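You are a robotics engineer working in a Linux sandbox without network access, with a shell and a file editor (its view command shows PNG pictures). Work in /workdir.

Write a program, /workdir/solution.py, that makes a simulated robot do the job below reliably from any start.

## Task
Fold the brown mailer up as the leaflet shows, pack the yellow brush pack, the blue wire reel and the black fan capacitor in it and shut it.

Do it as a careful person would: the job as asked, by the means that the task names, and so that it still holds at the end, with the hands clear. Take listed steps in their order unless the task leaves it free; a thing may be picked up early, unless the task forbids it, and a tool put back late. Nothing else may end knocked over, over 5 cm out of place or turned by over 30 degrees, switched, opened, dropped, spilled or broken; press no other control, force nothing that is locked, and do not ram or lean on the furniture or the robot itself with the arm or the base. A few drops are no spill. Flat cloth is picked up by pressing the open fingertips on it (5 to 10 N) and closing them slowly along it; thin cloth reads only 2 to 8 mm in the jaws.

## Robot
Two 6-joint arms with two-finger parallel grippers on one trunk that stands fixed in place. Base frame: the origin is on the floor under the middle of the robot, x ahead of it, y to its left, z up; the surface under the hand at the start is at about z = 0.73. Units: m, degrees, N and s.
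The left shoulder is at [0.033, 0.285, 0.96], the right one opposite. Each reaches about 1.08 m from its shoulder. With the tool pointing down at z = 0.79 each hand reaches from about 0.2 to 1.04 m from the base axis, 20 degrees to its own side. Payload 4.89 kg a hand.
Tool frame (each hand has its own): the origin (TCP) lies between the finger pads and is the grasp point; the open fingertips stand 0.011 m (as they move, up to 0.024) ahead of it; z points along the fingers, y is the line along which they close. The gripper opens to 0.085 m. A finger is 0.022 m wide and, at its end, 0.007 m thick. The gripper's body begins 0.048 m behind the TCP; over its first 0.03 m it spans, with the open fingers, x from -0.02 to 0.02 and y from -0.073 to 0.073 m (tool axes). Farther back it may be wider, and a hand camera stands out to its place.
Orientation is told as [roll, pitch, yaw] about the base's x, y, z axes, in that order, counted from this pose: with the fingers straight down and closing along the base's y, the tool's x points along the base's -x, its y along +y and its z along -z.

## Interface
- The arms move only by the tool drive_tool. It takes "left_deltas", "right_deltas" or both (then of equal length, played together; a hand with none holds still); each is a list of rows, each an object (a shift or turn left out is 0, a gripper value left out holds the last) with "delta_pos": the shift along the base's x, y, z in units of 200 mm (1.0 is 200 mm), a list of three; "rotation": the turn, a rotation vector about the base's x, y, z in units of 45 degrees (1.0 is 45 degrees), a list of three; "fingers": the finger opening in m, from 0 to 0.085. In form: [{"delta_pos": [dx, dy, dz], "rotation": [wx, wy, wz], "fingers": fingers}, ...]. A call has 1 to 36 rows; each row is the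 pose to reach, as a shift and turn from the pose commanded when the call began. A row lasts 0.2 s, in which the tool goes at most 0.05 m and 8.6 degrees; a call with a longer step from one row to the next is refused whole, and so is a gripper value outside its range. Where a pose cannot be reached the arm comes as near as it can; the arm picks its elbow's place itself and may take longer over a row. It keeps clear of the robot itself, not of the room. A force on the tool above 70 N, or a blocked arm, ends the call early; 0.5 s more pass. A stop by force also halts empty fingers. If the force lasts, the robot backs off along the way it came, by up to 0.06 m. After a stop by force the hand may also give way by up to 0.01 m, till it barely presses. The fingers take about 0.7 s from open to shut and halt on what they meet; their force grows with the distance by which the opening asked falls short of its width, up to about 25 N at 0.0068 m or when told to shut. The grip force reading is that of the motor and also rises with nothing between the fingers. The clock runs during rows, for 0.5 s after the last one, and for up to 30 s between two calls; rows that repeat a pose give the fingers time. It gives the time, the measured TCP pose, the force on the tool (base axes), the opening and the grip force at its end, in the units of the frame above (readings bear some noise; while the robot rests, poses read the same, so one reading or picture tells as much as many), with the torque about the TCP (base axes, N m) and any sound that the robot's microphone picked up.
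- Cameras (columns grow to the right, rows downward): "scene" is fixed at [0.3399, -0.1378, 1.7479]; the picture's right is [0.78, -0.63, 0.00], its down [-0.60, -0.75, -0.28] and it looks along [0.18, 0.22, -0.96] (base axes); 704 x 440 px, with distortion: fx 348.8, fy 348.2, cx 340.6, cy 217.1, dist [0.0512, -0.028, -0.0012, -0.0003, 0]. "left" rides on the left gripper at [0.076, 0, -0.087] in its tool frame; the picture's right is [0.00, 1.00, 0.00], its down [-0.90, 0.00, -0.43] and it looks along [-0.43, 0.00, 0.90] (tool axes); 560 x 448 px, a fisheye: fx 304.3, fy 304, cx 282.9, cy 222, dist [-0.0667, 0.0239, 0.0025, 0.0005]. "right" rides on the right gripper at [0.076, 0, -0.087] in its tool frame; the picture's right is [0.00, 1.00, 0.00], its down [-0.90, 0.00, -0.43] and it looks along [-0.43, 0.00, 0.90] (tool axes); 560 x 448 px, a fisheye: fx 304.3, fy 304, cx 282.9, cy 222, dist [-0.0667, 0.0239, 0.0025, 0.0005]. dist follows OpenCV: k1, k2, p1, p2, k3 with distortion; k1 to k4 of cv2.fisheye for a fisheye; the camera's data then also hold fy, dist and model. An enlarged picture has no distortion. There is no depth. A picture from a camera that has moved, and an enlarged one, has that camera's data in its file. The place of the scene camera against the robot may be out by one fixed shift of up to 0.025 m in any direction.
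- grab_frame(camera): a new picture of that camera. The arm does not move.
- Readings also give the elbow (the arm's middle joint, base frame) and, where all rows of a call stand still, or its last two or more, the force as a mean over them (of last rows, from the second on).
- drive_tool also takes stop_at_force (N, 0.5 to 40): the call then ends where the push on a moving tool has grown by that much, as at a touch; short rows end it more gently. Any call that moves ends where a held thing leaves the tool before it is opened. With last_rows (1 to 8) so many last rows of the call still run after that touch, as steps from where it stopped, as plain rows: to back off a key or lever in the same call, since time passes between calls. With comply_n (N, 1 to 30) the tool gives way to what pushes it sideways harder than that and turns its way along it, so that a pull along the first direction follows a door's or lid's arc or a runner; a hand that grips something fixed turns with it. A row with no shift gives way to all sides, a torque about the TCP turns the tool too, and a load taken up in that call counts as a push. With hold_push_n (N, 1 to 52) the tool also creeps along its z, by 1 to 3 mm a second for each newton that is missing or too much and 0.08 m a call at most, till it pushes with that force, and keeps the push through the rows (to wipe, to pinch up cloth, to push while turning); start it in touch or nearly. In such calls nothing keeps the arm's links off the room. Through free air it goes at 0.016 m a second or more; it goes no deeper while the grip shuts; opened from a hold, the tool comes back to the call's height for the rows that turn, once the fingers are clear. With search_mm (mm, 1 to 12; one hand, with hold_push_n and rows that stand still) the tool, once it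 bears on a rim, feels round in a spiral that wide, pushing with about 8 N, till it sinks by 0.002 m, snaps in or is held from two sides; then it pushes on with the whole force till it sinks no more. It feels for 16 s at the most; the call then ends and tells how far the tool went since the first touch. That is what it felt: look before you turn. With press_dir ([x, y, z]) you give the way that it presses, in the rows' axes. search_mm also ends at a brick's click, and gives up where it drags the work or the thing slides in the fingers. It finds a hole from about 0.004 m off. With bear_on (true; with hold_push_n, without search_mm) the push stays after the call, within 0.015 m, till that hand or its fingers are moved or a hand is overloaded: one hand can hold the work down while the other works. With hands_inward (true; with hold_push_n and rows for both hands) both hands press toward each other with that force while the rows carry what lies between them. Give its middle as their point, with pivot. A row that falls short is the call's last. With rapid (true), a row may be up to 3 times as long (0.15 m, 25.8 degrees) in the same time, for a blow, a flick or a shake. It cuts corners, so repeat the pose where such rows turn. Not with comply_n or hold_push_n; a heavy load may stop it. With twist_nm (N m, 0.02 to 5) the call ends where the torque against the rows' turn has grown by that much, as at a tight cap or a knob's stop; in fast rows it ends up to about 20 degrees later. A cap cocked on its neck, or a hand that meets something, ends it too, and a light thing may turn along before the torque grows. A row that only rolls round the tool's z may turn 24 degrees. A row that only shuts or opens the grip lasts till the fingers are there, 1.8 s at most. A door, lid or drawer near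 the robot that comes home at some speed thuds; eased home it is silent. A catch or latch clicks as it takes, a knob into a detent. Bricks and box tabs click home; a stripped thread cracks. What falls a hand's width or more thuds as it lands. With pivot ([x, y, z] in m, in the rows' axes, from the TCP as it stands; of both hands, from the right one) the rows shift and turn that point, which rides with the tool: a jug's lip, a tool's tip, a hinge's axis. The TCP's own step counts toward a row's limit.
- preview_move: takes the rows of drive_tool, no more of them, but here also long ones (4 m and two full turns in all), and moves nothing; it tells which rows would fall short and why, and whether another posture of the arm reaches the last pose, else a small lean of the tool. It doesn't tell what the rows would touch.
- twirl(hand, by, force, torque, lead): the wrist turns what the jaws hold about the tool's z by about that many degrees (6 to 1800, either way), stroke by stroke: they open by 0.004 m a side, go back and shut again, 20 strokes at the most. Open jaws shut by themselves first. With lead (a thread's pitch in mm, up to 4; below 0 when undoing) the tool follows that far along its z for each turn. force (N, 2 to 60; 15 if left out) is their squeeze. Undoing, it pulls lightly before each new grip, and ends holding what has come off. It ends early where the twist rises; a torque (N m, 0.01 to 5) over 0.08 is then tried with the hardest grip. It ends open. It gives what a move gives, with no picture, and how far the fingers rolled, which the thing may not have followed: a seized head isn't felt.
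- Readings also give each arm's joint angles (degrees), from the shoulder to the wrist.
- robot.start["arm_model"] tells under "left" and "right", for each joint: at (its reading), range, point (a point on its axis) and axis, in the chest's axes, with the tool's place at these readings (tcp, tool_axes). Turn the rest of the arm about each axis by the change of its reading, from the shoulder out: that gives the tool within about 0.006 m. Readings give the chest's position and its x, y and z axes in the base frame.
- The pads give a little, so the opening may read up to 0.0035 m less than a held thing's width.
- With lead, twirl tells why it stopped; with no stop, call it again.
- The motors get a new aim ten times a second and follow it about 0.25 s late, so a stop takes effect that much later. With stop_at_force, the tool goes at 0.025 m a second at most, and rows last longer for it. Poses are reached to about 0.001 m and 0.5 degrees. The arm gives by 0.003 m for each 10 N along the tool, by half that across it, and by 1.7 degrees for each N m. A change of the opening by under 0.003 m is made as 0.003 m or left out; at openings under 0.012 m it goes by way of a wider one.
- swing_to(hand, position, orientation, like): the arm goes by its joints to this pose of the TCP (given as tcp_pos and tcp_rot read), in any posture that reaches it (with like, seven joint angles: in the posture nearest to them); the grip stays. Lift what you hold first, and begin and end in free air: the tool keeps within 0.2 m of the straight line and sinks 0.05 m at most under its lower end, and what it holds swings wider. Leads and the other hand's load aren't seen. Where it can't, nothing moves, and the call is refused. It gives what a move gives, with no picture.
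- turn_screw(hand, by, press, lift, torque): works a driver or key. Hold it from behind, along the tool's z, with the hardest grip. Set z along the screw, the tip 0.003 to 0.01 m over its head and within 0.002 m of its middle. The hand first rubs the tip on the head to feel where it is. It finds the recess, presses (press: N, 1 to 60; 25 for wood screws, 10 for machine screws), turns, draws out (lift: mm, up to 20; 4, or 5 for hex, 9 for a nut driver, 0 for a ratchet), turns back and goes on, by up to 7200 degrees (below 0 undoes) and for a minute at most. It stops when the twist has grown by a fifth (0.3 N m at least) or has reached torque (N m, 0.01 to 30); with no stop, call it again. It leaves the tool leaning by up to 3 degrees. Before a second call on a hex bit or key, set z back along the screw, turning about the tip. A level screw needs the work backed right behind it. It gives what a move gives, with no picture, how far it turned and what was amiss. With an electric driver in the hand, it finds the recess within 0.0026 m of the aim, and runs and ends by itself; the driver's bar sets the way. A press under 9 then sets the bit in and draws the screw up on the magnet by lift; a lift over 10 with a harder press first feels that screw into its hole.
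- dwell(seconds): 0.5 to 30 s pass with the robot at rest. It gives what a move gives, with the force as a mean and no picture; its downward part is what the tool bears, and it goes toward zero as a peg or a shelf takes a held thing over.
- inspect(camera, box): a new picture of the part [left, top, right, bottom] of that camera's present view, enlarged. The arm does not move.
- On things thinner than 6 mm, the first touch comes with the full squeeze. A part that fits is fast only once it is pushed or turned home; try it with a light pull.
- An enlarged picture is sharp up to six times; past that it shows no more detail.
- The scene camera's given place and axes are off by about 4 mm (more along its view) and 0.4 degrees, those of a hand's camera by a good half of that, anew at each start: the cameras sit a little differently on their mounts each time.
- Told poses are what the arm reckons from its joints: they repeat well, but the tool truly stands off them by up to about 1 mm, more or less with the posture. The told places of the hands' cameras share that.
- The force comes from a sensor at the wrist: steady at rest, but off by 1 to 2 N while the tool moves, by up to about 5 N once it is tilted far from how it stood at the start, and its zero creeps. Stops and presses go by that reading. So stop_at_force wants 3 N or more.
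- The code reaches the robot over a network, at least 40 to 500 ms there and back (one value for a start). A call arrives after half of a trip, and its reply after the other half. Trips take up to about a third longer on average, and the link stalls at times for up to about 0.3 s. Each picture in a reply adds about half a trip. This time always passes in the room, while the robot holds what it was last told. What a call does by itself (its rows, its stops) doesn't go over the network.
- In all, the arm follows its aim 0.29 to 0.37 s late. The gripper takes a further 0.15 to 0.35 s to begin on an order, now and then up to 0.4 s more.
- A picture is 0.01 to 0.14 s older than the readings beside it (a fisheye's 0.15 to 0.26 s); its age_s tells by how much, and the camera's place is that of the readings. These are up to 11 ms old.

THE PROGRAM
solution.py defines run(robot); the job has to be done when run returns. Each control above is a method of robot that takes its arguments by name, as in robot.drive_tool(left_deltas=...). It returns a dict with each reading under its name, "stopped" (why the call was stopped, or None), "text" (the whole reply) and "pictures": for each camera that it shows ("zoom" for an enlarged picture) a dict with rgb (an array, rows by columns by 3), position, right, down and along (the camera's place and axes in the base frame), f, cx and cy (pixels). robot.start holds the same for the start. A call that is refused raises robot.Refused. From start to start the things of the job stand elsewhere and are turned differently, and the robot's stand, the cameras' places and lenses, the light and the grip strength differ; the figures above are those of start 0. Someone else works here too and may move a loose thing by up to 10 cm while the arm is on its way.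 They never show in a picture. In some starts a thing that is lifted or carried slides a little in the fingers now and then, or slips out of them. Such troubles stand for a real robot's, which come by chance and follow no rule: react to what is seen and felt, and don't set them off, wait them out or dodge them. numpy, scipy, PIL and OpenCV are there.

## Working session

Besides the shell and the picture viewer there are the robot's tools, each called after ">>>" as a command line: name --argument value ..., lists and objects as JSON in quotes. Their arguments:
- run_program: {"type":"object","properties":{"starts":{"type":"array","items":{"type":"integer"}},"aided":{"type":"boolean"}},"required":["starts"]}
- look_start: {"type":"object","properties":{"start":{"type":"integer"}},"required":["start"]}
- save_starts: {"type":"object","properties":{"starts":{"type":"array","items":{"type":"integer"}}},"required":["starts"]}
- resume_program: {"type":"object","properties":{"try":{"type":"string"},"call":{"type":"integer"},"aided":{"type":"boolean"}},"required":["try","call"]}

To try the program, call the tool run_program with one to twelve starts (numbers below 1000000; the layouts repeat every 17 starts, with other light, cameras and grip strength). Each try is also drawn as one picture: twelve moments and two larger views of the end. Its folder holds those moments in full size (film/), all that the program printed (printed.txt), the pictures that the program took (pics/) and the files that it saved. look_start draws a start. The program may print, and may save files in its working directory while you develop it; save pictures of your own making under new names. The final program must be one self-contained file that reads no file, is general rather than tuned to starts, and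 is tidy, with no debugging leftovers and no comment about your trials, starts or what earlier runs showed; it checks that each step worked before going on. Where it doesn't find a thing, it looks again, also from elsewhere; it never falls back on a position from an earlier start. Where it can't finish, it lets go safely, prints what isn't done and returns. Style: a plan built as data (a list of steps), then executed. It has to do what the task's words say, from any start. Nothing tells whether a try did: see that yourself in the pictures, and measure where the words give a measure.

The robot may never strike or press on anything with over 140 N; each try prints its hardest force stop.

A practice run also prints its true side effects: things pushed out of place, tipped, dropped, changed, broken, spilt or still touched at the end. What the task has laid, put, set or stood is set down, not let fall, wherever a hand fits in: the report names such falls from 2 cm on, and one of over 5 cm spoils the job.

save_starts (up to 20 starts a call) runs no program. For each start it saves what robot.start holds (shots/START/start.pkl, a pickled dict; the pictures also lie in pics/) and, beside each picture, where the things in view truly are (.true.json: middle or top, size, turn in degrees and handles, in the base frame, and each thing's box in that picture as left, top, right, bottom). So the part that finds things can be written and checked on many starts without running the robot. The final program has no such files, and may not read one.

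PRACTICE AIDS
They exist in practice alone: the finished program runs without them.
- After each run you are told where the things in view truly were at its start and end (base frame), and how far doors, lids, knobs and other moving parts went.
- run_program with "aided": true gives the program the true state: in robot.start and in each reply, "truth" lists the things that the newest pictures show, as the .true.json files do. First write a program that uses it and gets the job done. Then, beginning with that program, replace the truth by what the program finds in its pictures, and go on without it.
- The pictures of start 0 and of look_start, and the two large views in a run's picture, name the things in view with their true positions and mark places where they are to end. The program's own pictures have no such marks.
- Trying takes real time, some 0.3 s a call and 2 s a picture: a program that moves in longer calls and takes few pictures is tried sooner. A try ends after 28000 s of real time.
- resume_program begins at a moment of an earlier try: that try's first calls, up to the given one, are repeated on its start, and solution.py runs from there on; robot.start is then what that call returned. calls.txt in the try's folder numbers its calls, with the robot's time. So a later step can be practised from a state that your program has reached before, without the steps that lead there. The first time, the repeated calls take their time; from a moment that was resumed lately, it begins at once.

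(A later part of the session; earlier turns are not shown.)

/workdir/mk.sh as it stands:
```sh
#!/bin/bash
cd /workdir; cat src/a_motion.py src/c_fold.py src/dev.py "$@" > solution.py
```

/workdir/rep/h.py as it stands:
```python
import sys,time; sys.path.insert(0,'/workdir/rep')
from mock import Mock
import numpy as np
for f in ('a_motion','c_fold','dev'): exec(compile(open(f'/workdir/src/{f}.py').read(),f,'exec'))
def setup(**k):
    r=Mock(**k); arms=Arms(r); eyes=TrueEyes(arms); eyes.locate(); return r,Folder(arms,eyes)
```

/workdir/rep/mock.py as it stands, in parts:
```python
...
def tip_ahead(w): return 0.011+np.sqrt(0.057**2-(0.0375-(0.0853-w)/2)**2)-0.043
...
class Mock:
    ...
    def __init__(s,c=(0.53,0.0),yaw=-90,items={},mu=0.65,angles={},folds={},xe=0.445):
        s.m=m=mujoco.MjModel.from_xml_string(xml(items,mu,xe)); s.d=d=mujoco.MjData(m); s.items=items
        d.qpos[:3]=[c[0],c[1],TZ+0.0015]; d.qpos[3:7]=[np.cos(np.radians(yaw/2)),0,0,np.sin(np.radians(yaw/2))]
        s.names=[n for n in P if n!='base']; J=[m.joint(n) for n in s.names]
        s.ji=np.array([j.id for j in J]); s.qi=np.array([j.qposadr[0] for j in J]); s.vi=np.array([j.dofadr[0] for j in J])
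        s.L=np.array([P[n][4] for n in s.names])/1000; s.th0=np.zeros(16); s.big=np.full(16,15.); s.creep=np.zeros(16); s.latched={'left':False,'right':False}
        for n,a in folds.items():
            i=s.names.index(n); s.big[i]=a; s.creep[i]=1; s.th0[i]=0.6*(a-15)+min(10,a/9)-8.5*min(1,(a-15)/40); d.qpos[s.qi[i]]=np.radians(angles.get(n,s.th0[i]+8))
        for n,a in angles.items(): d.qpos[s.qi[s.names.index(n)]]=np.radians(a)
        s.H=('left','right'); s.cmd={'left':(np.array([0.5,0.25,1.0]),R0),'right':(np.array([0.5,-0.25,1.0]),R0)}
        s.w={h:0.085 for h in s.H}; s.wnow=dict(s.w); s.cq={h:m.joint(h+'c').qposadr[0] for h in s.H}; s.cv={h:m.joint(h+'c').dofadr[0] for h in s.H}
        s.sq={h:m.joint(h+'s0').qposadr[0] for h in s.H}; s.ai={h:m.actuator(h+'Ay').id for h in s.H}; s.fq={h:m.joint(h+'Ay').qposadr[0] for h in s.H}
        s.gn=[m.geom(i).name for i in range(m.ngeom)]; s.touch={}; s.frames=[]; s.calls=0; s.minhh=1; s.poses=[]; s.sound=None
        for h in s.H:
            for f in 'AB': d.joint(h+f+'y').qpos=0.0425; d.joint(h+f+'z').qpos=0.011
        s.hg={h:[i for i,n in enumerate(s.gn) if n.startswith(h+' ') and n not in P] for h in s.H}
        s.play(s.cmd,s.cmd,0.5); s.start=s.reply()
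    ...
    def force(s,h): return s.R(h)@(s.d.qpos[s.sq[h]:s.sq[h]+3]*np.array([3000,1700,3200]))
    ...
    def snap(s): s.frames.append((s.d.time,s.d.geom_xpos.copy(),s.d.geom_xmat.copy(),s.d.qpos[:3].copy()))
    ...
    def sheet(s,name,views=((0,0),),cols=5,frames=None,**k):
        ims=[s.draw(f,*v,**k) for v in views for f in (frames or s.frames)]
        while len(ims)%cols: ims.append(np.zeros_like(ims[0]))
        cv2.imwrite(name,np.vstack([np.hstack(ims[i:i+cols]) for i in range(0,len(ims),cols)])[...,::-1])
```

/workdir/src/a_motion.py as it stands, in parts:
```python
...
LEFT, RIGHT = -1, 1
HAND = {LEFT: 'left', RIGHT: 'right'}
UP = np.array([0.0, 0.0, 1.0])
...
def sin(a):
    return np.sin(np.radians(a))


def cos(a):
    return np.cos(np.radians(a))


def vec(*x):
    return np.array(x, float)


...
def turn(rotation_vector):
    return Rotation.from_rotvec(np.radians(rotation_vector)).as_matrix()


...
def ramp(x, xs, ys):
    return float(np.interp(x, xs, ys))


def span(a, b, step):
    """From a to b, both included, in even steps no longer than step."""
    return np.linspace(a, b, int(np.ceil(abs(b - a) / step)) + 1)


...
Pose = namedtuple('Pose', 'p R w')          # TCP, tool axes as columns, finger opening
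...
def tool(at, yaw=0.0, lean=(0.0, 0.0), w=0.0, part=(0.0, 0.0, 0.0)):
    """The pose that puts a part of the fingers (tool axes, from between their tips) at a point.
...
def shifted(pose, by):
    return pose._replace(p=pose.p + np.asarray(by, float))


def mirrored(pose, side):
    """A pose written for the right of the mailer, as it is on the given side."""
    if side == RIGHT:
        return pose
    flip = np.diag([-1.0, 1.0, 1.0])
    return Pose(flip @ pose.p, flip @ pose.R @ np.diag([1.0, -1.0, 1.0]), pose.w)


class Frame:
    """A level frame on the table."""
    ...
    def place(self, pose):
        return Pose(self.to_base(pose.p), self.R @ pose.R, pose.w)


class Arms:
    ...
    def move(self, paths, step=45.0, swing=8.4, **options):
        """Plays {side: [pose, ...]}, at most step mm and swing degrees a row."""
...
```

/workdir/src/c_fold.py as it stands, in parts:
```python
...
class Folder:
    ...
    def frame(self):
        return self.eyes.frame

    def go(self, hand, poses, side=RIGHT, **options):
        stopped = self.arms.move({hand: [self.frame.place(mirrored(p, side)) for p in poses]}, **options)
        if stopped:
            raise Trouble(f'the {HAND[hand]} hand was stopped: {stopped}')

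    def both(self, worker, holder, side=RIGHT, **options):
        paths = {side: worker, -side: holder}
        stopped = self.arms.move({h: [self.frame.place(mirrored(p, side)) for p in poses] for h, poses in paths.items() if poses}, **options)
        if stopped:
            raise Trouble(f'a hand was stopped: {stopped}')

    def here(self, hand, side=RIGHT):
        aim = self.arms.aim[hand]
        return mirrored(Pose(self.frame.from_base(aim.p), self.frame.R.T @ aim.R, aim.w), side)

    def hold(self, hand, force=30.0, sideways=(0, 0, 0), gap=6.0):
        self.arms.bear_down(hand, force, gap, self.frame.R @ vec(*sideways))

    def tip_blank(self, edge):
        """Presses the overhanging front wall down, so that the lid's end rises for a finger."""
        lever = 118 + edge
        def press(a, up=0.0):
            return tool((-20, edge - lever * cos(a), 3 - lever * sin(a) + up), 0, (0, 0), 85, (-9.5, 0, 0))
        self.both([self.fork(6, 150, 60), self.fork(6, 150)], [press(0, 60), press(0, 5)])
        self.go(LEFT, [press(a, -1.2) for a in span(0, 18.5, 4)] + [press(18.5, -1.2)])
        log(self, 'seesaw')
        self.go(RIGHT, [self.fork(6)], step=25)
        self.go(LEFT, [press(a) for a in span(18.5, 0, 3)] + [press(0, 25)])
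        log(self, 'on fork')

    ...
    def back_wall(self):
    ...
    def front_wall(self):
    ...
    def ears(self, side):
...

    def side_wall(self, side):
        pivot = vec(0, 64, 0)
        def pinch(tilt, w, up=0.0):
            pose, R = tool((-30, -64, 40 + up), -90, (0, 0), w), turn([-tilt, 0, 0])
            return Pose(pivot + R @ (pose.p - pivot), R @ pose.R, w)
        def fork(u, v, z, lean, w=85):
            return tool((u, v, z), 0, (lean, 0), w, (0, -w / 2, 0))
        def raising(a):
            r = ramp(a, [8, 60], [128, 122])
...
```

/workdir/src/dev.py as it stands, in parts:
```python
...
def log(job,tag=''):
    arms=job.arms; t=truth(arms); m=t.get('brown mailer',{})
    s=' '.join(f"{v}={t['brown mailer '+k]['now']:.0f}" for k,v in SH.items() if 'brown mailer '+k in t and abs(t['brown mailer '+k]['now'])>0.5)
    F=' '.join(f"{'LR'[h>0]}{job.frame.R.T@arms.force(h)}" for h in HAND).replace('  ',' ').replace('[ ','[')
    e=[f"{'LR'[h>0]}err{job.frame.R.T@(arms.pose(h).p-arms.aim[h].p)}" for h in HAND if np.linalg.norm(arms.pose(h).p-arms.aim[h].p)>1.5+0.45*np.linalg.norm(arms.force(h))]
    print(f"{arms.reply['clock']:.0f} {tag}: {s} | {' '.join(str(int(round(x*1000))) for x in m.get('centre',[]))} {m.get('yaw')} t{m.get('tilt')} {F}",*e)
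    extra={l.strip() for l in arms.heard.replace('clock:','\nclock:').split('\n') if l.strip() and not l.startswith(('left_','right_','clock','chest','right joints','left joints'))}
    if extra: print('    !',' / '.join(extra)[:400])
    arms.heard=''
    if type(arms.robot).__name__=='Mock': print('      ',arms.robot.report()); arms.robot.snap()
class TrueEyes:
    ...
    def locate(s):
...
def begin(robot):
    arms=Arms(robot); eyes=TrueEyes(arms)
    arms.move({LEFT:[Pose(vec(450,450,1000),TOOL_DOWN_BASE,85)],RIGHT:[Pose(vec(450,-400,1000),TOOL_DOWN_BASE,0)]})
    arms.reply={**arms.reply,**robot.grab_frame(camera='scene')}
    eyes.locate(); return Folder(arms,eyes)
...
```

View /workdir/m1.png

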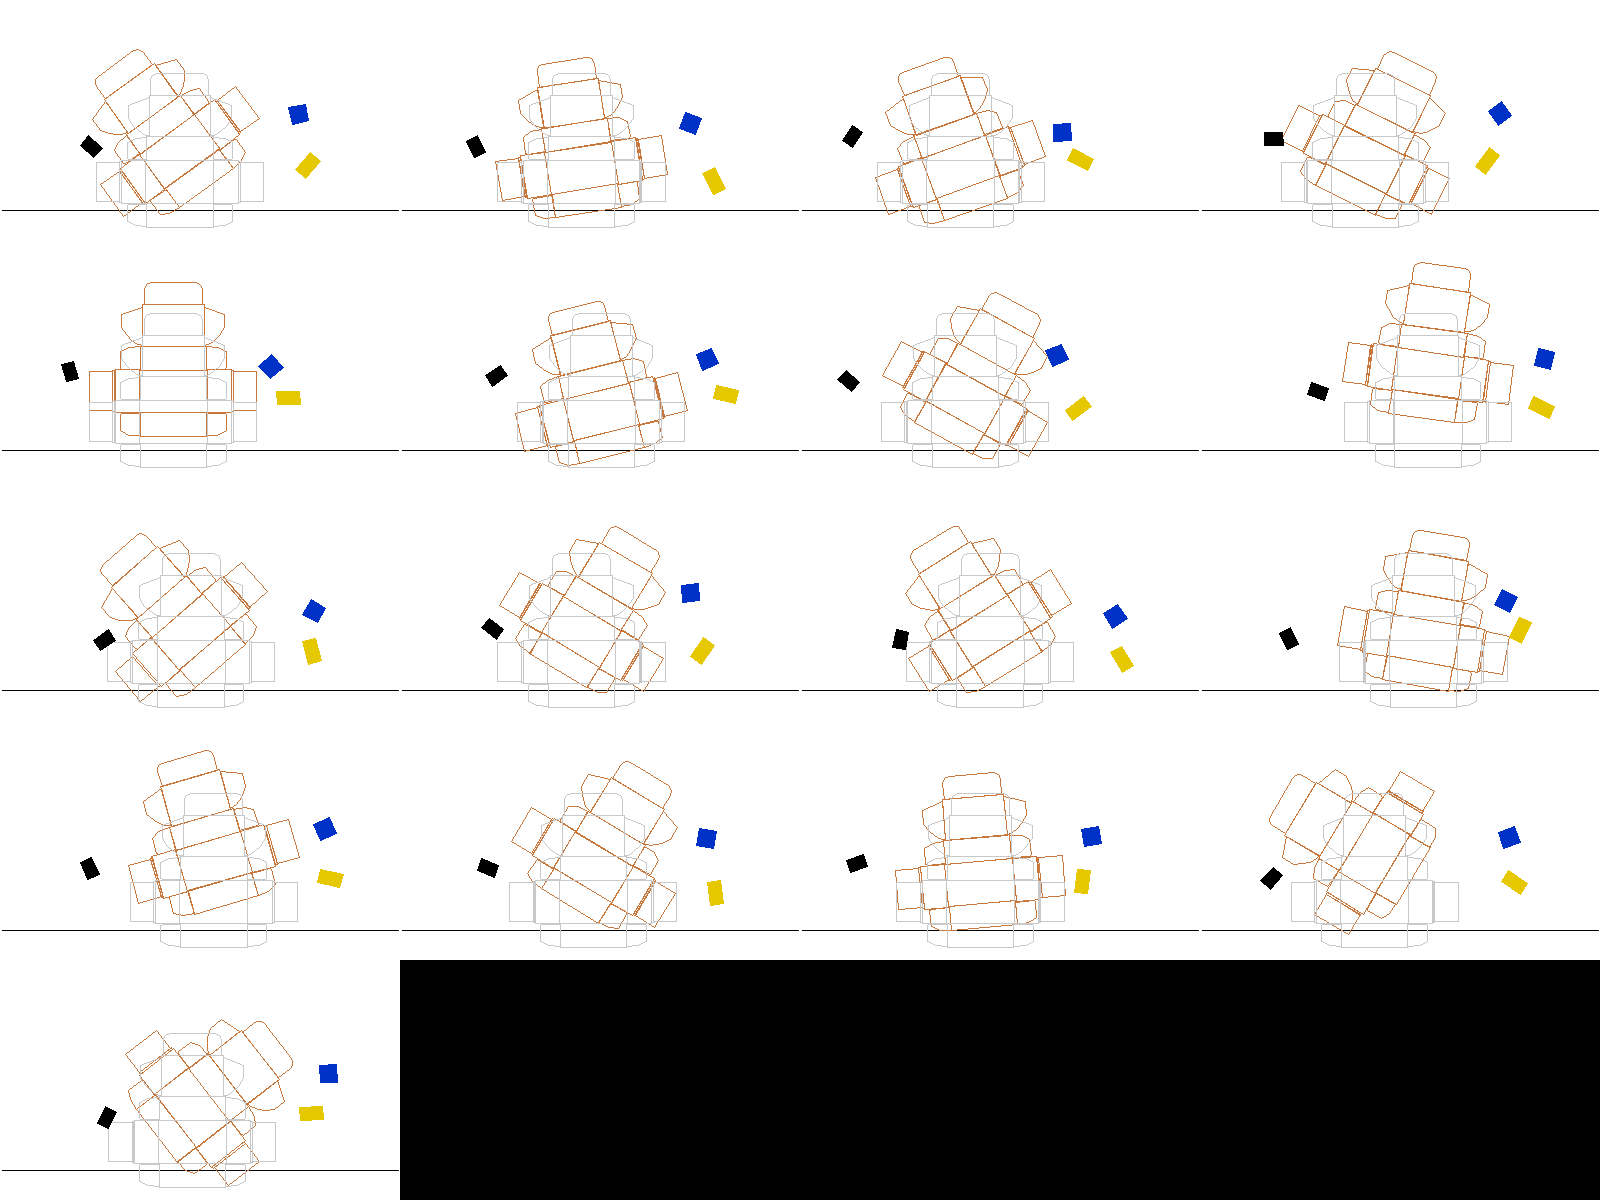

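```bash
cd /workdir; cat > rep/ik.py <<'E'
import pickle,numpy as np
from scipy.spatial.transform import Rotation as Rot
AM=pickle.load(open('/workdir/shots/4/start.pkl','rb'))['arm_model']; I=[0,1,3,4,5,6]
class Arm:
    def __init__(s,h):
        m=AM[h]; s.q0=np.radians(m['at'])[I]; s.rng=np.radians(m['range'])[I]; s.P=np.array(m['point'])[I]+[0,0,.96]; s.A=np.array(m['axis'])[I]; s.t=np.array(m['tcp'])+[0,0,.96]; s.T=np.array(m['tool_axes']).T; s.q=s.q0.copy()
    def fk(s,q):
        R=np.eye(3); t=np.zeros(3); P=[];A=[]
        for p,a,d in zip(s.P,s.A,q-s.q0):
            P.append(R@p+t); A.append(R@a); K=np.cross(np.eye(3),a); Q=np.eye(3)+np.sin(d)*K+(1-np.cos(d))*K@K; t=t+R@(p-Q@p); R=R@Q
        return R@s.t+t,R@s.T,np.array(P),np.array(A)
    def ik(s,p,R):
        for it in range(40):
            x,M,P,A=s.fk(s.q); e=np.r_[p-x,0.3*Rot.from_matrix(R@M.T).as_rotvec()]
            if np.linalg.norm(e)<2e-4: break
            J=np.r_[np.cross(A,x-P).T,0.3*A.T]; d=J.T@np.linalg.solve(J@J.T+1e-4*np.eye(6),e); s.q=np.clip(s.q+d*min(1,.3/np.abs(d).max()),*s.rng.T)
        return np.linalg.norm(e)*1000,P
def seg(P): 
    return np.vstack([np.linspace(a,b,6) for a,b in zip(P[2:-1],P[3:])])
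def check(poses,marks,dx=0,dy=0):
    A={h:Arm(h) for h in AM}; last=0; out=[]
    for tag,n in marks:
        if n==last: continue
        E={h:0 for h in A}; Q={h:[] for h in A}; W={h:[] for h in A}; gap=9
        for c in poses[last:n]:
            S={}
            for h in A:
                q=A[h].q.copy(); e,P=A[h].ik(c[h][0]+[dx,dy,0],c[h][1]); E[h]=max(E[h],e); Q[h].append(np.degrees(np.r_[A[h].q,np.abs(A[h].q-q).max()])); S[h]=seg(np.vstack([P,c[h][0]+[dx,dy,0]-0.1*c[h][1][:,2]])); W[h].append(P[3:].min(0))
            gap=min(gap,np.linalg.norm(S['left'][:,None]-S['right'],axis=2).min())
        last=n; s=f'{tag:16s} arms {gap*1000:.0f}'
        for h in A:
            q=np.array(Q[h]); w=np.min(W[h],0)*1000
            s+=f' | {h[0]} err{E[h]:.0f} elb {q[:,2].min():.0f}..{q[:,2].max():.0f} j5 {q[:,4].min():.0f}..{q[:,4].max():.0f} j6 {q[:,5].min():.0f}..{q[:,5].max():.0f} step{q[:,6].max():.0f} x{w[0]:.0f} z{w[2]-729:.0f}'
        print(s)
E
python - <<'E'
s=open('/workdir/src/dev.py').read()
s=s.replace("arms.robot.snap()","arms.robot.snap(); arms.robot.marks.append((tag,len(arms.robot.poses)))")
open('/workdir/src/dev.py','w').write(s)
s=open('/workdir/rep/mock.py').read()
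s=s.replace("s.poses=[];","s.poses=[]; s.marks=[];")
open('/workdir/rep/mock.py','w').write(s)
s=open('/workdir/src/c_fold.py').read()
a=s.index("    def side_wall"); b=s.index("EAR = ")
s=s[:a]+'''    def outer_wall(self, side):
        pivot = vec(0, 64, 0)
        def pinch(tilt, w, up=0.0):
            pose, R = tool((-40, -64, 40 + up), -90, (0, 0), w), turn([-tilt, 0, 0])
            return Pose(pivot + R @ (pose.p - pivot), R @ pose.R, w)
        def fork(u, v, z, lean, w=85):
            return tool((u, v, z), 0, (lean, 0), w, (0, -w / 2, 0))
        def raising(a):
            r = ramp(a, [8, 60], [128, 122])
            return fork(103.3 + r * cos(a) + 1.5 * sin(a), ramp(a, [20, 80], [-40, -5]), 1.5 + r * sin(a), ramp(a, [15, 90], [50, 30]))
        self.both([shifted(self.here(side, side), 70 * UP), fork(240, -110, 110, 50), fork(240, -110, 17, 50)],
                  [shifted(self.here(-side, side), 100 * UP), shifted(pinch(0, 50, 70), (0, -10, 0)), shifted(pinch(0, 50), (0, -5, 0))], side)
        self.go(-side, [pinch(0, 0)] * 4, side)
        log(self, 'pinched')
        self.go(-side, [pinch(t, 0) for t in span(0, 20, 4)], side)
        log(self, 'tilted')
        self.go(side, [raising(7)], side, step=25)
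        self.go(-side, [pinch(t, 0) for t in span(20, 0, 4)], side)
        self.arms.press(-side, -UP, 12, 3.2, 0, 10)
        log(self, 'on fork')
        self.go(side, [raising(a) for a in span(7, 50, 6)], side)
        log(self, 'raise50')
        self.go(side, [raising(a) for a in span(50, 92, 6)] + [fork(103.3 - 48 * sin(g) + 1.5, -5, 76 + 48 * cos(g) + 4 * sin(g), 30) for g in span(5, 45, 10)], side)
        log(self, 'up')
        self.go(side, [raising(a) for a in span(90, 40, 8)] + [fork(250, -20, 90, 50), fork(260, -20, 160, 40)], side)
        self.go(-side, [pinch(0, 0), pinch(0, 40), pinch(0, 40), pinch(0, 40), pinch(0, 40, 90)], side)
        log(self, 'free')

    def hold_ears(self, side):
        def on_ears(w, z):
            return tool((-101, 0, z), -90, (0, 0), w)
        self.go(-side, [shifted(self.here(-side, side), 40 * UP), shifted(on_ears(80, 140), (0, -25, 0)), shifted(on_ears(80, 100), (0, -10, 0)), on_ears(80, 82)], side)
        rest = self.arms.force(-side)
        self.arms.press(-side, -UP, 8, 2.0, 4, 18, rest)
        log(self, 'on ears')
        for w in (70, 60, 52):
            z = self.here(-side, side).p[2] - tip_ahead(self.arms.aim[-side].w)
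            self.go(-side, [on_ears(w, z - 1.5)] * 4, side)
            self.arms.press(-side, -UP, 10, 3.2, 0, 10, rest)
            log(self, f'ears {w}')
        self.arms.press(-side, -UP, 16, 3.2, 0, 10, rest)

    def inner_wall(self, side):
        def fork(u, v, z, lean, w=85):
            return tool((u, v, z), 0, (lean, 0), w, (0, -w / 2, 0))
        def rolling(g):
            half = (180 - g) / 2
            w = 2 * 36 * sin(half) + 9.6 * cos(half)
            return tool((104.8, 0, 76 - 36 - 4 * sin(half)), 0, (half, 0), w, (0, -w / 2, 0))
        def pushing(a, g):
            apex = vec(103.3 + 74 * cos(a), 0, 1.5 + 74 * sin(a))
            at = apex + 38 * vec(cos(a + g), 0, sin(a + g)) + 3 * vec(sin(a + g), 0, -cos(a + g))
            return tool(at, 0, (48, 0), 58, (0, 29, 0))
        self.go(side, [fork(270, -10, 120, 45, 58), shifted(pushing(45, 15), (50, 0, 0)), pushing(45, 15)], side)
        log(self, 'again')
        self.go(side, [pushing(a, ramp(a, [45, 90], [15, 40])) for a in span(45, 90, 7)] + [pushing(90, g) for g in span(40, 85, 8)], side)
        log(self, 'pushed')
        self.go(side, [rolling(g) for g in span(90, 120, 6)], side)
        log(self, 'roll120')
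        self.go(side, [rolling(g) for g in span(120, 150, 6)], side)
        log(self, 'roll150')
        self.go(side, [rolling(g) for g in span(150, 172, 5)] + [rolling(180)._replace(w=0)] * 5, side)
        log(self, 'squeezed')
        self.go(side, [rolling(180)._replace(w=30)] * 4 + [shifted(rolling(180)._replace(w=30), 70 * UP)], side)
        log(self, 'done')

    def drag(self, x, y, yaw):
        tips = {side: mirrored(tool((140, 0, 9), 90, (0, 0), 85), side) for side in HAND}
        self.arms.move({h: [self.frame.place(shifted(tips[h], 120 * UP)), self.frame.place(tips[h])] for h in HAND})
        for h in HAND:
            self.hold(h, 10)
        log(self, 'drag held')
        start = self.frame
        tips = {h: self.here(h) for h in HAND}
        goal = Frame(x, y, start.origin[2], yaw)
        n = int(max(np.linalg.norm(goal.origin - start.origin) / 12, abs(yaw - start.yaw) / 4)) + 2
        way = [Frame(*(start.origin + t * (goal.origin - start.origin)), start.yaw + t * (yaw - start.yaw)) for t in np.linspace(0, 1, n)]
        self.arms.move({h: [f.place(tips[h]) for f in way] for h in HAND})
        log(self, 'dragged')
        self.arms.move({h: [goal.place(shifted(tips[h], z * UP)) for z in (5, 15, 100)] for h in HAND})
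        self.eyes.frame = goal

'''+s[b:]
s=s.replace("""        self.both([self.fork(6, 150, 60), self.fork(6, 150)],""","""        self.both([self.fork(6, 150, 70), self.fork(6, 150)],""")
open('/workdir/src/c_fold.py','w').write(s)
E
cd rep; cat > t2.py <<'E'
from h import *
import ik,pickle
r,J=setup(c=(0.6,0.03),yaw=-50)
try:
    J.drag(530,0,-90); log(J,'lifted'); J.eyes.locate()
    J.tip_blank(-85); J.back_wall(); J.eyes.locate(); J.front_wall(); J.eyes.locate()
    J.ears(RIGHT); J.eyes.locate(); J.ears(LEFT); r.frames=[]; J.eyes.locate(); J.outer_wall(LEFT); J.eyes.locate(); J.outer_wall(RIGHT); J.eyes.locate()
    J.hold_ears(RIGHT); J.inner_wall(RIGHT)
except Trouble as e: print(e); log(J,'fail')
r.sheet('/workdir/m1.png',views=((0,15),),cols=6,size=260,span=0.6,at=(0.0,0.0,0.12))
pickle.dump((r.poses,r.marks),open('/tmp/poses.pkl','wb'))
E
time python t2.py 2>&1 | cut -c1-420 > /tmp/o.txt; head -6 /tmp/o.txt; tail -n +47 /tmp/o.txt
```

```text
7 drag held:  | 600 30 731 -50.0 t0 L[-0.  0.  9.4] R[0. -0.  9.4]
       l outer wall / l padA 1; l outer wall / l padB 1; r outer wall / r padA 1; r outer wall / r padB 1 | gap 100
10 dragged:  | 533 0 731 -88.2 t0 L[-1.6 -0.6 9.4] R[1.6 3.5 9.5]
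       l outer wall / l padA 4; l outer wall / l padB 5; r outer wall / r padA 4; r outer wall / r padB 4 | gap 100
11 lifted:  | 533 0 731 -88.4 t0 L[0. -0. 0.] R[0. 0. 0.]
       l outer wall / l padA 1; l outer wall / l padB 1; r outer wall / r padA 1; r outer wall / r padB 0 | gap 100
143 pinched: F=90 B=72 lfe=91 rfe=83 lbe=87 rbe=83 | 532 4 731 -88.8 t0 L[0. -0. -0.] R[0. -0.  0.2]
       r outer wall / r padA 4; r outer wall / r padB 4; front wall / r padA 7; front wall / r padB 7 | gap 100
145 tilted: F=90 B=71 lfe=90 rfe=83 lbe=87 rbe=83 | 537 4 753 -88.8 t20 L[0. -0. -0.] R[0. -0.  0.3]
       front wall / r padA 6; front wall / r padB 6 | gap 100
149 on fork: F=90 B=70 lfe=89 rfe=83 lbe=86 rbe=83 lo=8 lt=5 li=4 | 533 3 731 -89.1 t0 L[-0.5 -0.3 -0.7] R[0.1 0.6 13. ]
       front wall / r padA 8; front wall / r padB 8; l inner wall / l padwA 1; l inner wall / l padA 1; front wall / r padwB 0; front wall / r padwA 0 | gap 100
152 raise50: F=90 B=70 lfe=89 rfe=83 lbe=86 rbe=83 lo=46 lt=5 li=4 | 533 3 731 -89.2 t0 L[-1.2 -0.6 -0.4] R[0.2 0.3 11.9]
       front wall / r padA 8; front wall / r padB 8; l inner wall / l padA 2 | gap 100
155 up: F=90 B=70 lfe=90 rfe=83 lbe=93 rbe=83 lo=90 lt=26 li=14 | 533 3 731 -89.1 t0 L[-2.1 -0.5 3.3] R[0.3 0.3 10.7]
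       front wall / r padA 8; front wall / r padB 8; l inner wall / l padA 4; l back ear / l wall top 1; l front ear / l outer wall 4 | gap 0
159 free: F=83 B=70 lfe=89 rfe=83 lbe=91 rbe=82 lo=47 lt=5 | 533 3 731 -88.8 t0 L[-0. 0. -0.] R[-0. -0. -0.]
       front wall / r padA 8; front wall / r padB 8; l front ear / l outer wall 2; l inner wall / l padA 3 | gap 35
165 pinched: F=90 B=69 lfe=88 rfe=83 lbe=89 rbe=82 lo=45 lt=4 | 533 4 731 -88.8 t0 L[0. -0.  0.5] R[-0. 0. -0.]
       front wall / l padA 6; front wall / l padB 6 | gap 100
166 tilted: F=90 B=69 lfe=88 rfe=83 lbe=89 rbe=82 lo=45 lt=4 | 538 4 753 -88.8 t20 L[-0.1 -0.  0.3] R[-0. 0. -0.]
       front wall / l padA 6; front wall / l padB 6 | gap 100
171 on fork: F=90 B=69 lfe=87 rfe=83 lbe=88 rbe=82 lo=44 lt=4 ro=8 rt=4 ri=4 | 534 4 731 -88.4 t0 L[0.2 0.3 13.1] R[0.4 -0.3 -0.7]
       front wall / l padA 8; front wall / l padB 9; r inner wall / r padwB 1; r inner wall / r padB 1; front wall / l padwA 0; front wall / l padwB 0 | gap 100
173 raise50: F=90 B=69 lfe=87 rfe=87 lbe=88 rbe=82 lo=43 lt=4 ro=46 rt=5 ri=4 | 534 4 731 -88.4 t0 L[0.1 0.2 11.4] R[1.1 -0.7 -0.5]
       front wall / l padA 9; front wall / l padwA 1; front wall / l padB 9; front wall / l padwB 1; r inner wall / r padB 2; r front ear / r outer wall 4 | gap 100
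176 up: F=90 B=69 lfe=86 rfe=90 lbe=87 rbe=93 lo=43 lt=4 ro=90 rt=26 ri=14 | 534 4 731 -88.4 t0 L[-0.1 0.2 9.4] R[2.3 -0.6 2.9]
       front wall / l padA 8; front wall / l padwA 1; front wall / l padB 8; front wall / l padwB 1; r inner wall / r padB 4; r front ear / r outer wall 4; r back ear / r wall top 1 | gap 11
181 free: F=83 B=69 lfe=86 rfe=89 lbe=86 rbe=89 lo=42 lt=4 ro=47 rt=5 | 534 4 731 -88.8 t0 L[0. -0. -0.] R[0. -0. 0.]
       front wall / l padA 8; front wall / l padwA 0; front wall / l padB 8; front wall / l padwB 0; r front ear / r outer wall 1; r inner wall / r padB 3 | gap 35
184 on ears: F=81 B=70 lfe=86 rfe=88 lbe=86 rbe=88 lo=42 lt=4 ro=46 rt=5 | 534 4 731 -88.8 t0 L[-0.2 -2.1 8.1] R[0. -0. 0.]
       l back ear / l padA 9 | gap 100
186 ears 70: F=83 B=75 lid=1 lfe=86 rfe=87 lbe=86 rbe=88 lo=41 lt=4 ro=45 rt=5 | 535 4 731 -89.1 t0 L[-0.2 -1.9 9.8] R[0. -0. 0.]
       l back ear / l padA 8; l front ear / l padB 3 | gap 1000
189 ears 60: F=86 B=80 lid=1 lfe=86 rfe=87 lbe=86 rbe=87 lo=41 lt=4 ro=45 rt=5 | 535 4 731 -89.2 t0 L[-0.2 -1.4 9.8] R[0. -0. 0.]
       l front ear / l padB 5; l back ear / l padA 9 | gap 1000
190 ears 52: F=90 B=83 lid=1 lfe=86 rfe=87 lbe=86 rbe=87 lo=41 lt=4 ro=44 rt=5 | 535 4 731 -89.2 t0 L[-0.2 -0.5 9.3] R[0. -0. 0.]
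       l front ear / l padB 6; l back ear / l padA 7 | gap 1000
193 again: F=90 B=84 lid=1 lfe=86 rfe=87 lbe=86 rbe=87 lo=41 lt=4 ro=53 rt=6 ri=1 | 536 4 731 -89.3 t0 L[0.1 -0.9 15. ] R[0.2 -0. -0.1]
       l front ear / l padB 8; l back ear / l padA 8; l front ear / l outer wall 1; r front ear / r outer wall 0; r followerA / r inner wall 1 | gap 100
196 pushed: F=90 B=84 lid=1 lfe=87 rfe=90 lbe=86 rbe=90 lo=41 lt=4 ro=90 rt=71 ri=9 | 536 5 731 -89.3 t0 L[0.3 -1. 14.7] R[2.4 0.2 2.9]
       l front ear / l outer wall 2; l front ear / l padB 8; l back ear / l padA 8; r front ear / r outer wall 5; r followerA / r inner wall 1; r inner wall / r padA 5; r back ear / r outer wall 2 | gap 100
198 roll120: F=90 B=84 lid=1 lfe=87 rfe=90 lbe=86 rbe=90 lo=41 lt=4 ro=90 rt=90 ri=24 | 535 5 731 -89.3 t0 L[0. -1.6 14.5] R[0.7 0. 5.7]
       l front ear / l outer wall 1; l front ear / l padB 9; r front ear / r outer wall 3; l back ear / l padA 8; r back ear / r outer wall 3; r back ear / r wall top 49; r inner wall / r padA 4; r outer wall / r padB 5 | gap 100
199 roll150: F=90 B=84 lid=1 lfe=87 rfe=90 lbe=86 rbe=90 lo=40 lt=4 ro=90 rt=91 ri=55 | 536 5 731 -89.3 t0 L[-0. -1.7 14.3] R[-0.7 -0.  4.1]
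       l front ear / l outer wall 1; l front ear / l padB 9; r front ear / r outer wall 1; l back ear / l padA 7; r back ear / r wall top 24; r inner wall / r padA 5; r back ear / r outer wall 2; r outer wall / r padB 6 | gap 100
202 squeezed: F=91 B=85 lid=1 lfe=87 rfe=90 lbe=86 rbe=90 lo=40 lt=4 ro=90 rt=90 ri=90 | 536 5 731 -89.3 t0 L[-0.1 -1.4 14.1] R[-0.9 0.3 1.7]
    ! sound: click
       l front ear / l outer wall 1; l front ear / l padB 9; l back ear / l padA 7; r back ear / r outer wall 2; r back ear / r wall top 11; r outer wall / r padB 16; r inner wall / r padA 13; r front ear / r outer wall 1; r front ear / r inner wall 7; r back ear / r inner wall 4; r inner wall / r padwA 5; r outer wall / r padwB 2; front wall / r wall top 1 | gap 97
204 done: F=91 B=85 lid=1 lfe=87 rfe=90 lbe=86 rbe=90 lo=40 lt=4 ro=90 rt=90 ri=90 | 536 5 731 -89.3 t0 L[-0.2 -1.2 14. ] R[-0. 0. -0.]
       front wall / r wall top 1; l front ear / l padB 8; r front ear / r inner wall 2; l back ear / l padA 7; r back ear / r wall top 2; r back ear / r inner wall 2; r outer wall / r padB 10; r outer wall / r padwB 1; r inner wall / r padA 9; r inner wall / r padwA 3 | gap 84
real	0m22.496s
user	0m22.629s
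sys	0m0.064s
```

View /workdir/m1.png

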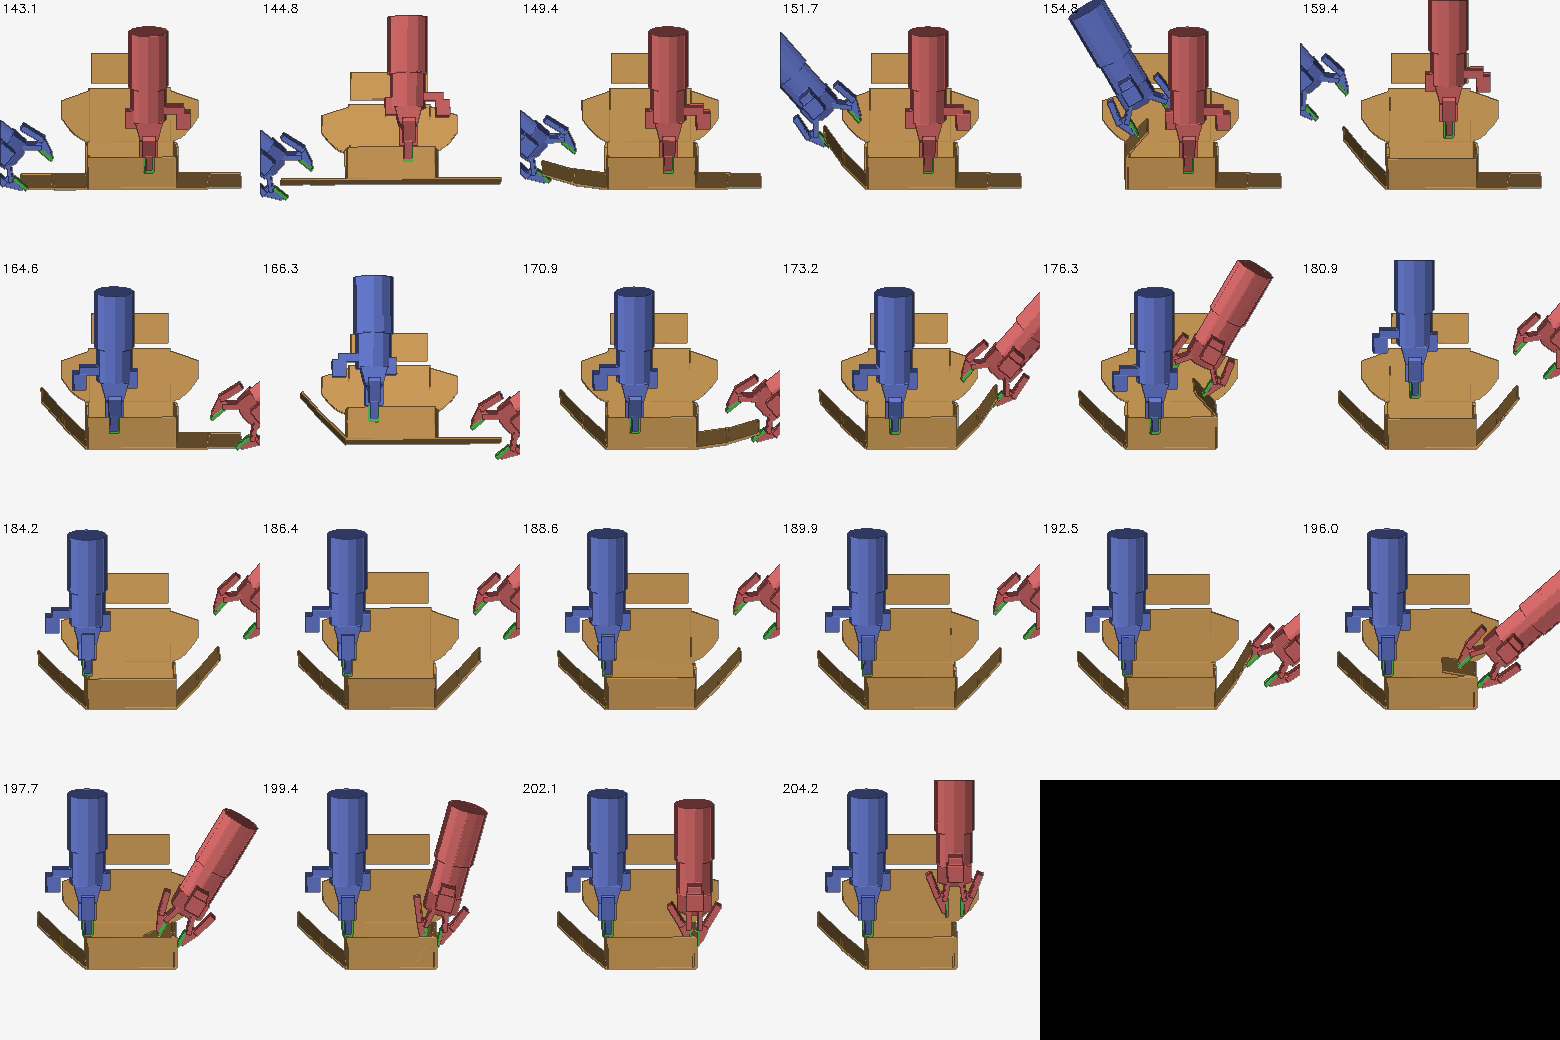

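```bash
cd /workdir; python - <<'E'
s=open('/workdir/src/c_fold.py').read()
s=s.replace("""ramp(a, [15, 90], [50, 30]))
""","""ramp(a, [15, 90], [50, 30]), ramp(a, [40, 80], [85, 55]))
""")
s=s.replace("""span(50, 92, 6)] + [fork(103.3 - 48 * sin(g) + 1.5, -5, 76 + 48 * cos(g) + 4 * sin(g), 30) for g in span(5, 45, 10)], side)""","""span(50, 97, 6)], side)""")
s=s.replace("for w in (70, 60, 52):","for w in (68, 56, 46):")
open('/workdir/src/c_fold.py','w').write(s)
E
cd rep; python t2.py 2>&1 | cut -c1-420 > /tmp/o.txt; grep -A1 -E " up:|squeezed|ears 46" /tmp/o.txt; cat > t4.py <<'E'
import ik,pickle,sys
poses,marks=pickle.load(open('/tmp/poses.pkl','rb'))
for dx,dy in ((-0.101,0.08),(0.111,-0.06)):
    print(dx,dy); ik.check(poses,marks,dx,dy)
E
python t4.py > /tmp/ik.txt; awk 'NR<=60' /tmp/ik.txt | cut -c1-200; grep -E "err([3-9]|[0-9][0-9])" /tmp/ik.txt | tail -20
```

```text
154 up: F=90 B=70 lfe=90 rfe=83 lbe=91 rbe=83 lo=90 lt=8 li=7 | 533 3 731 -89.2 t0 L[-1.9 -0.5 0.2] R[0.3 0.3 11.1]
       front wall / r padA 8; front wall / r padB 8; l inner wall / l padA 2; l back ear / l wall top 0; l front ear / l outer wall 2 | gap 42
--
175 up: F=90 B=69 lfe=86 rfe=90 lbe=87 rbe=91 lo=41 ro=90 rt=8 ri=7 | 534 4 731 -88.4 t0 L[0.  0.2 11. ] R[2.1 -0.5 0.1]
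       front wall / l padA 8; front wall / l padwA 0; front wall / l padB 8; front wall / l padwB 0; r inner wall / r padB 2; r front ear / r outer wall 2; r back ear / r wall top 0 | gap 42
--
189 ears 46: F=91 B=85 lid=1 lfe=88 rfe=88 lbe=86 rbe=87 lo=39 ro=42 | 535 4 731 -89.5 t0 L[1.3 -0.1 9.8] R[0. 0. 0.]
       l front ear / l padB 7; l back ear / l padA 6; r front ear / r outer wall 1; l front ear / l outer wall 3 | gap 1000
--
201 squeezed: F=92 B=85 lid=1 lfe=88 rfe=89 lbe=84 rbe=89 lo=38 ro=90 rt=73 ri=99 | 536 3 731 -89.4 t0 L[0.7 -0.4 15. ] R[-1.5 0.5 2.6]
    ! sound: click
-0.101 0.08
drag held        arms 277 | l err0 elb 130..140 j5 90..90 j6 -39..-13 step28 x291 z153 | r err0 elb 89..119 j5 90..90 j6 -103..11 step30 x316 z153
dragged          arms 277 | l err0 elb 137..140 j5 90..90 j6 -80..-39 step4 x311 z153 | r err0 elb 93..122 j5 90..90 j6 -103..-61 step4 x342 z153
lifted           arms 280 | l err0 elb 134..137 j5 90..90 j6 -80..-80 step9 x330 z158 | r err0 elb 119..122 j5 90..90 j6 -61..-61 step7 x342 z158
seesaw           arms 278 | l err0 elb 135..140 j5 90..90 j6 -70..35 step11 x221 z145 | r err0 elb 91..116 j5 28..85 j6 -58..0 step10 x376 z137
on fork          arms 434 | l err0 elb 139..140 j5 90..90 j6 35..35 step5 x221 z145 | r err0 elb 86..90 j5 28..29 j6 4..15 step4 x624 z137
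held             arms 327 | l err0 elb 126..135 j5 90..90 j6 25..31 step5 x261 z149 | r err0 elb 86..86 j5 29..29 j6 15..15 step0 x626 z137
push70           arms 259 | l err0 elb 127..127 j5 90..90 j6 25..25 step0 x344 z149 | r err0 elb 86..101 j5 29..43 j6 -58..15 step8 x502 z137
back             arms 259 | l err0 elb 127..127 j5 90..90 j6 25..25 step0 x344 z149 | r err0 elb 90..101 j5 31..43 j6 -58..4 step10 x502 z185
push95           arms 311 | l err0 elb 126..147 j5 65..90 j6 -101..25 step12 x292 z137 | r err0 elb 90..114 j5 31..55 j6 -72..4 step10 x389 z185
push149          arms 377 | l err0 elb 147..147 j5 65..65 j6 -101..-101 step0 x292 z139 | r err0 elb 114..139 j5 55..69 j6 -71..-54 step6 x203 z264
free             arms 377 | l err0 elb 147..147 j5 65..65 j6 -101..-101 step0 x292 z139 | r err0 elb 103..139 j5 45..69 j6 -74..-54 step6 x203 z264
held             arms 225 | l err0 elb 130..151 j5 65..92 j6 -101..24 step10 x260 z145 | r err0 elb 109..137 j5 50..121 j6 -63..59 step12 x66 z100
push30           arms 217 | l err0 elb 130..130 j5 92..92 j6 23..23 step0 x335 z145 | r err0 elb 133..134 j5 119..120 j6 53..54 step2 x97 z107
push143          arms 153 | l err0 elb 130..130 j5 92..92 j6 23..23 step0 x335 z145 | r err0 elb 127..134 j5 111..119 j6 42..53 step2 x105 z162
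free             arms 152 | l err0 elb 130..130 j5 92..92 j6 23..23 step0 x335 z145 | r err0 elb 127..133 j5 111..118 j6 42..52 step5 x115 z177
back ear over    arms 205 | l err0 elb 128..140 j5 90..92 j6 8..23 step7 x304 z147 | r err0 elb 96..141 j5 51..118 j6 -101..52 step13 x115 z130
back ear free    arms 229 | l err0 elb 140..140 j5 90..90 j6 11..11 step0 x315 z147 | r err0 elb 124..136 j5 52..106 j6 -80..-56 step12 x261 z145
front ear over   arms 238 | l err0 elb 140..140 j5 90..90 j6 11..11 step0 x315 z147 | r err0 elb 114..148 j5 52..102 j6 -88..39 step11 x184 z150
front ear free   arms 238 | l err0 elb 140..140 j5 90..90 j6 11..11 step0 x315 z147 | r err0 elb 114..134 j5 62..75 j6 21..27 step10 x320 z161
back ear over    arms 231 | l err0 elb 104..152 j5 53..98 j6 -114..11 step16 x243 z130 | r err0 elb 123..142 j5 60..90 j6 -64..18 step8 x296 z149
back ear free    arms 231 | l err0 elb 140..152 j5 53..98 j6 -105..-70 step17 x244 z145 | r err0 elb 123..123 j5 90..90 j6 -63..-63 step0 x339 z149
front ear over   arms 240 | l err21 elb 131..164 j5 54..96 j6 -115..19 step12 x159 z150 | r err0 elb 123..123 j5 90..90 j6 -63..-63 step0 x339 z149
front ear free   arms 240 | l err0 elb 131..148 j5 59..77 j6 -4..12 step7 x289 z161 | r err0 elb 123..123 j5 90..90 j6 -63..-63 step0 x339 z149
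pinched          arms 332 | l err0 elb 142..159 j5 56..61 j6 -57..-8 step12 x168 z148 | r err0 elb 112..123 j5 90..90 j6 -63..-48 step5 x285 z149
tilted           arms 344 | l err0 elb 159..159 j5 57..57 j6 -57..-57 step0 x168 z148 | r err0 elb 99..114 j5 79..90 j6 -57..-49 step6 x294 z207
on fork          arms 332 | l err0 elb 149..155 j5 50..54 j6 -53..-46 step4 x193 z148 | r err0 elb 99..114 j5 79..90 j6 -57..-49 step6 x294 z203
raise50          arms 272 | l err0 elb 145..149 j5 50..52 j6 -46..-25 step3 x242 z148 | r err0 elb 114..114 j5 90..90 j6 -49..-49 step0 x294 z203
up               arms 181 | l err0 elb 138..145 j5 52..60 j6 -25..2 step4 x268 z240 | r err0 elb 114..114 j5 90..90 j6 -49..-49 step0 x294 z203
free             arms 195 | l err0 elb 138..147 j5 51..60 j6 -47..-1 step9 x258 z221 | r err0 elb 110..114 j5 90..90 j6 -49..-49 step7 x294 z203
pinched          arms 342 | l err0 elb 127..135 j5 56..90 j6 -63..-37 step7 x258 z204 | r err0 elb 105..159 j5 41..90 j6 -49..-15 step12 x215 z148
tilted           arms 344 | l err0 elb 118..135 j5 83..90 j6 -70..-63 step7 x277 z207 | r err0 elb 159..159 j5 41..41 j6 -15..-15 step0 x215 z148
on fork          arms 331 | l err0 elb 118..135 j5 83..90 j6 -70..-63 step7 x278 z203 | r err0 elb 147..155 j5 40..41 j6 -13..-9 step4 x241 z148
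raise50          arms 272 | l err0 elb 135..135 j5 90..90 j6 -63..-63 step0 x278 z203 | r err0 elb 139..147 j5 40..50 j6 -9..8 step3 x291 z148
up               arms 181 | l err0 elb 135..135 j5 90..90 j6 -63..-63 step0 x278 z203 | r err0 elb 125..139 j5 50..62 j6 8..25 step2 x318 z240
free             arms 195 | l err0 elb 130..135 j5 90..90 j6 -63..-63 step9 x277 z203 | r err0 elb 126..143 j5 41..62 j6 -14..23 step9 x307 z221
on ears          arms 342 | l err0 elb 127..132 j5 90..90 j6 -74..-63 step8 x278 z229 | r err0 elb 137..137 j5 50..50 j6 -6..-6 step0 x313 z305
ears 68          arms 403 | l err0 elb 132..132 j5 90..90 j6 -74..-74 step0 x334 z230 | r err0 elb 137..137 j5 50..50 j6 -6..-6 step0 x313 z305
ears 56          arms 403 | l err0 elb 132..132 j5 90..90 j6 -74..-74 step0 x334 z231 | r err0 elb 137..137 j5 50..50 j6 -6..-6 step0 x313 z305
ears 46          arms 403 | l err0 elb 132..132 j5 90..90 j6 -74..-74 step0 x334 z231 | r err0 elb 137..137 j5 50..50 j6 -6..-6 step0 x313 z305
again            arms 389 | l err0 elb 132..132 j5 90..90 j6 -74..-74 step0 x334 z229 | r err0 elb 137..142 j5 42..50 j6 -18..-6 step9 x313 z172
pushed           arms 279 | l err0 elb 132..132 j5 90..90 j6 -74..-74 step0 x334 z229 | r err0 elb 134..141 j5 42..43 j6 -7..17 step3 x335 z169
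roll120          arms 250 | l err0 elb 132..132 j5 90..90 j6 -74..-74 step0 x334 z229 | r err0 elb 128..133 j5 46..62 j6 18..22 step3 x344 z172
roll150          arms 226 | l err0 elb 132..132 j5 90..90 j6 -74..-74 step0 x334 z229 | r err0 elb 122..128 j5 62..77 j6 22..27 step3 x346 z192
squeezed         arms 201 | l err0 elb 132..132 j5 90..90 j6 -74..-74 step0 x334 z229 | r err0 elb 115..122 j5 77..90 j6 27..32 step3 x348 z204
done             arms 201 | l err0 elb 132..132 j5 90..90 j6 -74..-74 step0 x334 z229 | r err0 elb 112..115 j5 90..90 j6 32..32 step5 x352 z207
0.111 -0.06
drag held        arms 263 | l err0 elb 93..97 j5 90..90 j6 -30..3 step17 x515 z153 | r err0 elb 63..98 j5 90..90 j6 -119..-9 step16 x520 z153
dragged          arms 263 | l err0 elb 94..97 j5 90..90 j6 -71..-30 step4 x527 z153 | r err0 elb 67..103 j5 90..90 j6 -119..-82 step4 x542 z153
lifted           arms 280 | l err0 elb 91..93 j5 90..90 j6 -71..-71 step5 x546 z158 | r err0 elb 101..103 j5 90..90 j6 -82..-82 step5 x542 z158
seesaw           arms 278 | l err0 elb 92..98 j5 90..90 j6 -62..35 step10 x433 z145 | r err0 elb 38..95 j5 29..86 j6 -78..-20 step8 x579 z137
on fork          arms 412 | l err0 elb 98..98 j5 90..90 j6 35..35 step3 x433 z145 | r err0 elb 39..39 j5 28..29 j6 -17..-8 step3 x826 z137
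held             arms 327 | l err0 elb 79..92 j5 90..90 j6 29..33 step7 x474 z149 | r err0 elb 39..39 j5 28..28 j6 -8..-8 step0 x830 z137
push70           arms 259 | l err0 elb 80..80 j5 90..90 j6 29..29 step0 x559 z149 | r err0 elb 39..65 j5 28..46 j6 -78..-8 step8 x716 z137
back             arms 259 | l err0 elb 80..80 j5 90..90 j6 29..29 step0 x559 z149 | r err0 elb 46..65 j5 30..46 j6 -78..-19 step10 x716 z185
push95           arms 311 | l err0 elb 79..107 j5 65..90 j6 -81..29 step10 x520 z137 | r err0 elb 46..88 j5 30..56 j6 -93..-19 step9 x596 z185
push149          arms 386 | l err0 elb 107..107 j5 65..65 j6 -81..-81 step0 x529 z139 | r err0 elb 88..126 j5 56..65 j6 -93..-85 step7 x395 z264
free             arms 386 | l err0 elb 107..107 j5 65..65 j6 -81..-81 step0 x529 z139 | r err0 elb 70..126 j5 48..65 j6 -94..-82 step8 x395 z264
held             arms 230 | l err0 elb 84..111 j5 65..92 j6 -81..28 step10 x477 z145 | r err0 elb 75..141 j5 53..104 j6 -79..22 step16 x243 z100
push30           arms 222 | l err0 elb 84..84 j5 92..92 j6 27..27 step0 x550 z145 | r err0 elb 134..135 j5 103..103 j6 19..20 step2 x279 z107
front ear over   arms 240 | l err21 elb 131..164 j5 54..96 j6 -115..19 step12 x159 z150 | r err0 elb 123..123 j5 90..90 j6 -63..-63 step0 x339 z149
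```

```bash
cd /workdir; python - <<'E'
import json,glob
XE=[392,556,344,400,352,496,436,464,412,496,460,552,388,512,512,348,508]
L=[]
for s in range(17):
    for f in glob.glob(f'shots/{s}/pics/*.true.json'):
        m=[t for t in json.load(open(f))['things'] if t['name']=='brown mailer']
        if m: c=m[0]['centre']
    L.append((round(c[0]*1000),round(c[1]*1000),XE[s]))
open('src/dev.py','a').write(f"EDGES={L}\ndef table_edge(f): return min(EDGES,key=lambda e:np.hypot(e[0]-f.origin[0],e[1]-f.origin[1]))[2]\n")
E
cat > ex/e8.py <<'E'
def run(robot):
    J=begin(robot); xe=table_edge(J.frame)
    try:
        J.drag(xe+85,J.frame.origin[1],-90); log(J,'lifted'); J.eyes.locate()
        J.tip_blank(xe-J.frame.origin[0]); J.back_wall(); J.eyes.locate(); J.front_wall(); J.eyes.locate()
        J.ears(RIGHT); J.eyes.locate(); J.ears(LEFT); J.eyes.locate(); J.outer_wall(LEFT); J.eyes.locate(); J.outer_wall(RIGHT); J.eyes.locate()
        J.hold_ears(RIGHT); J.inner_wall(RIGHT)
    except Trouble as e: print(e); log(J,'fail')
E
./mk.sh ex/e8.py
```

```text
(no output)
```

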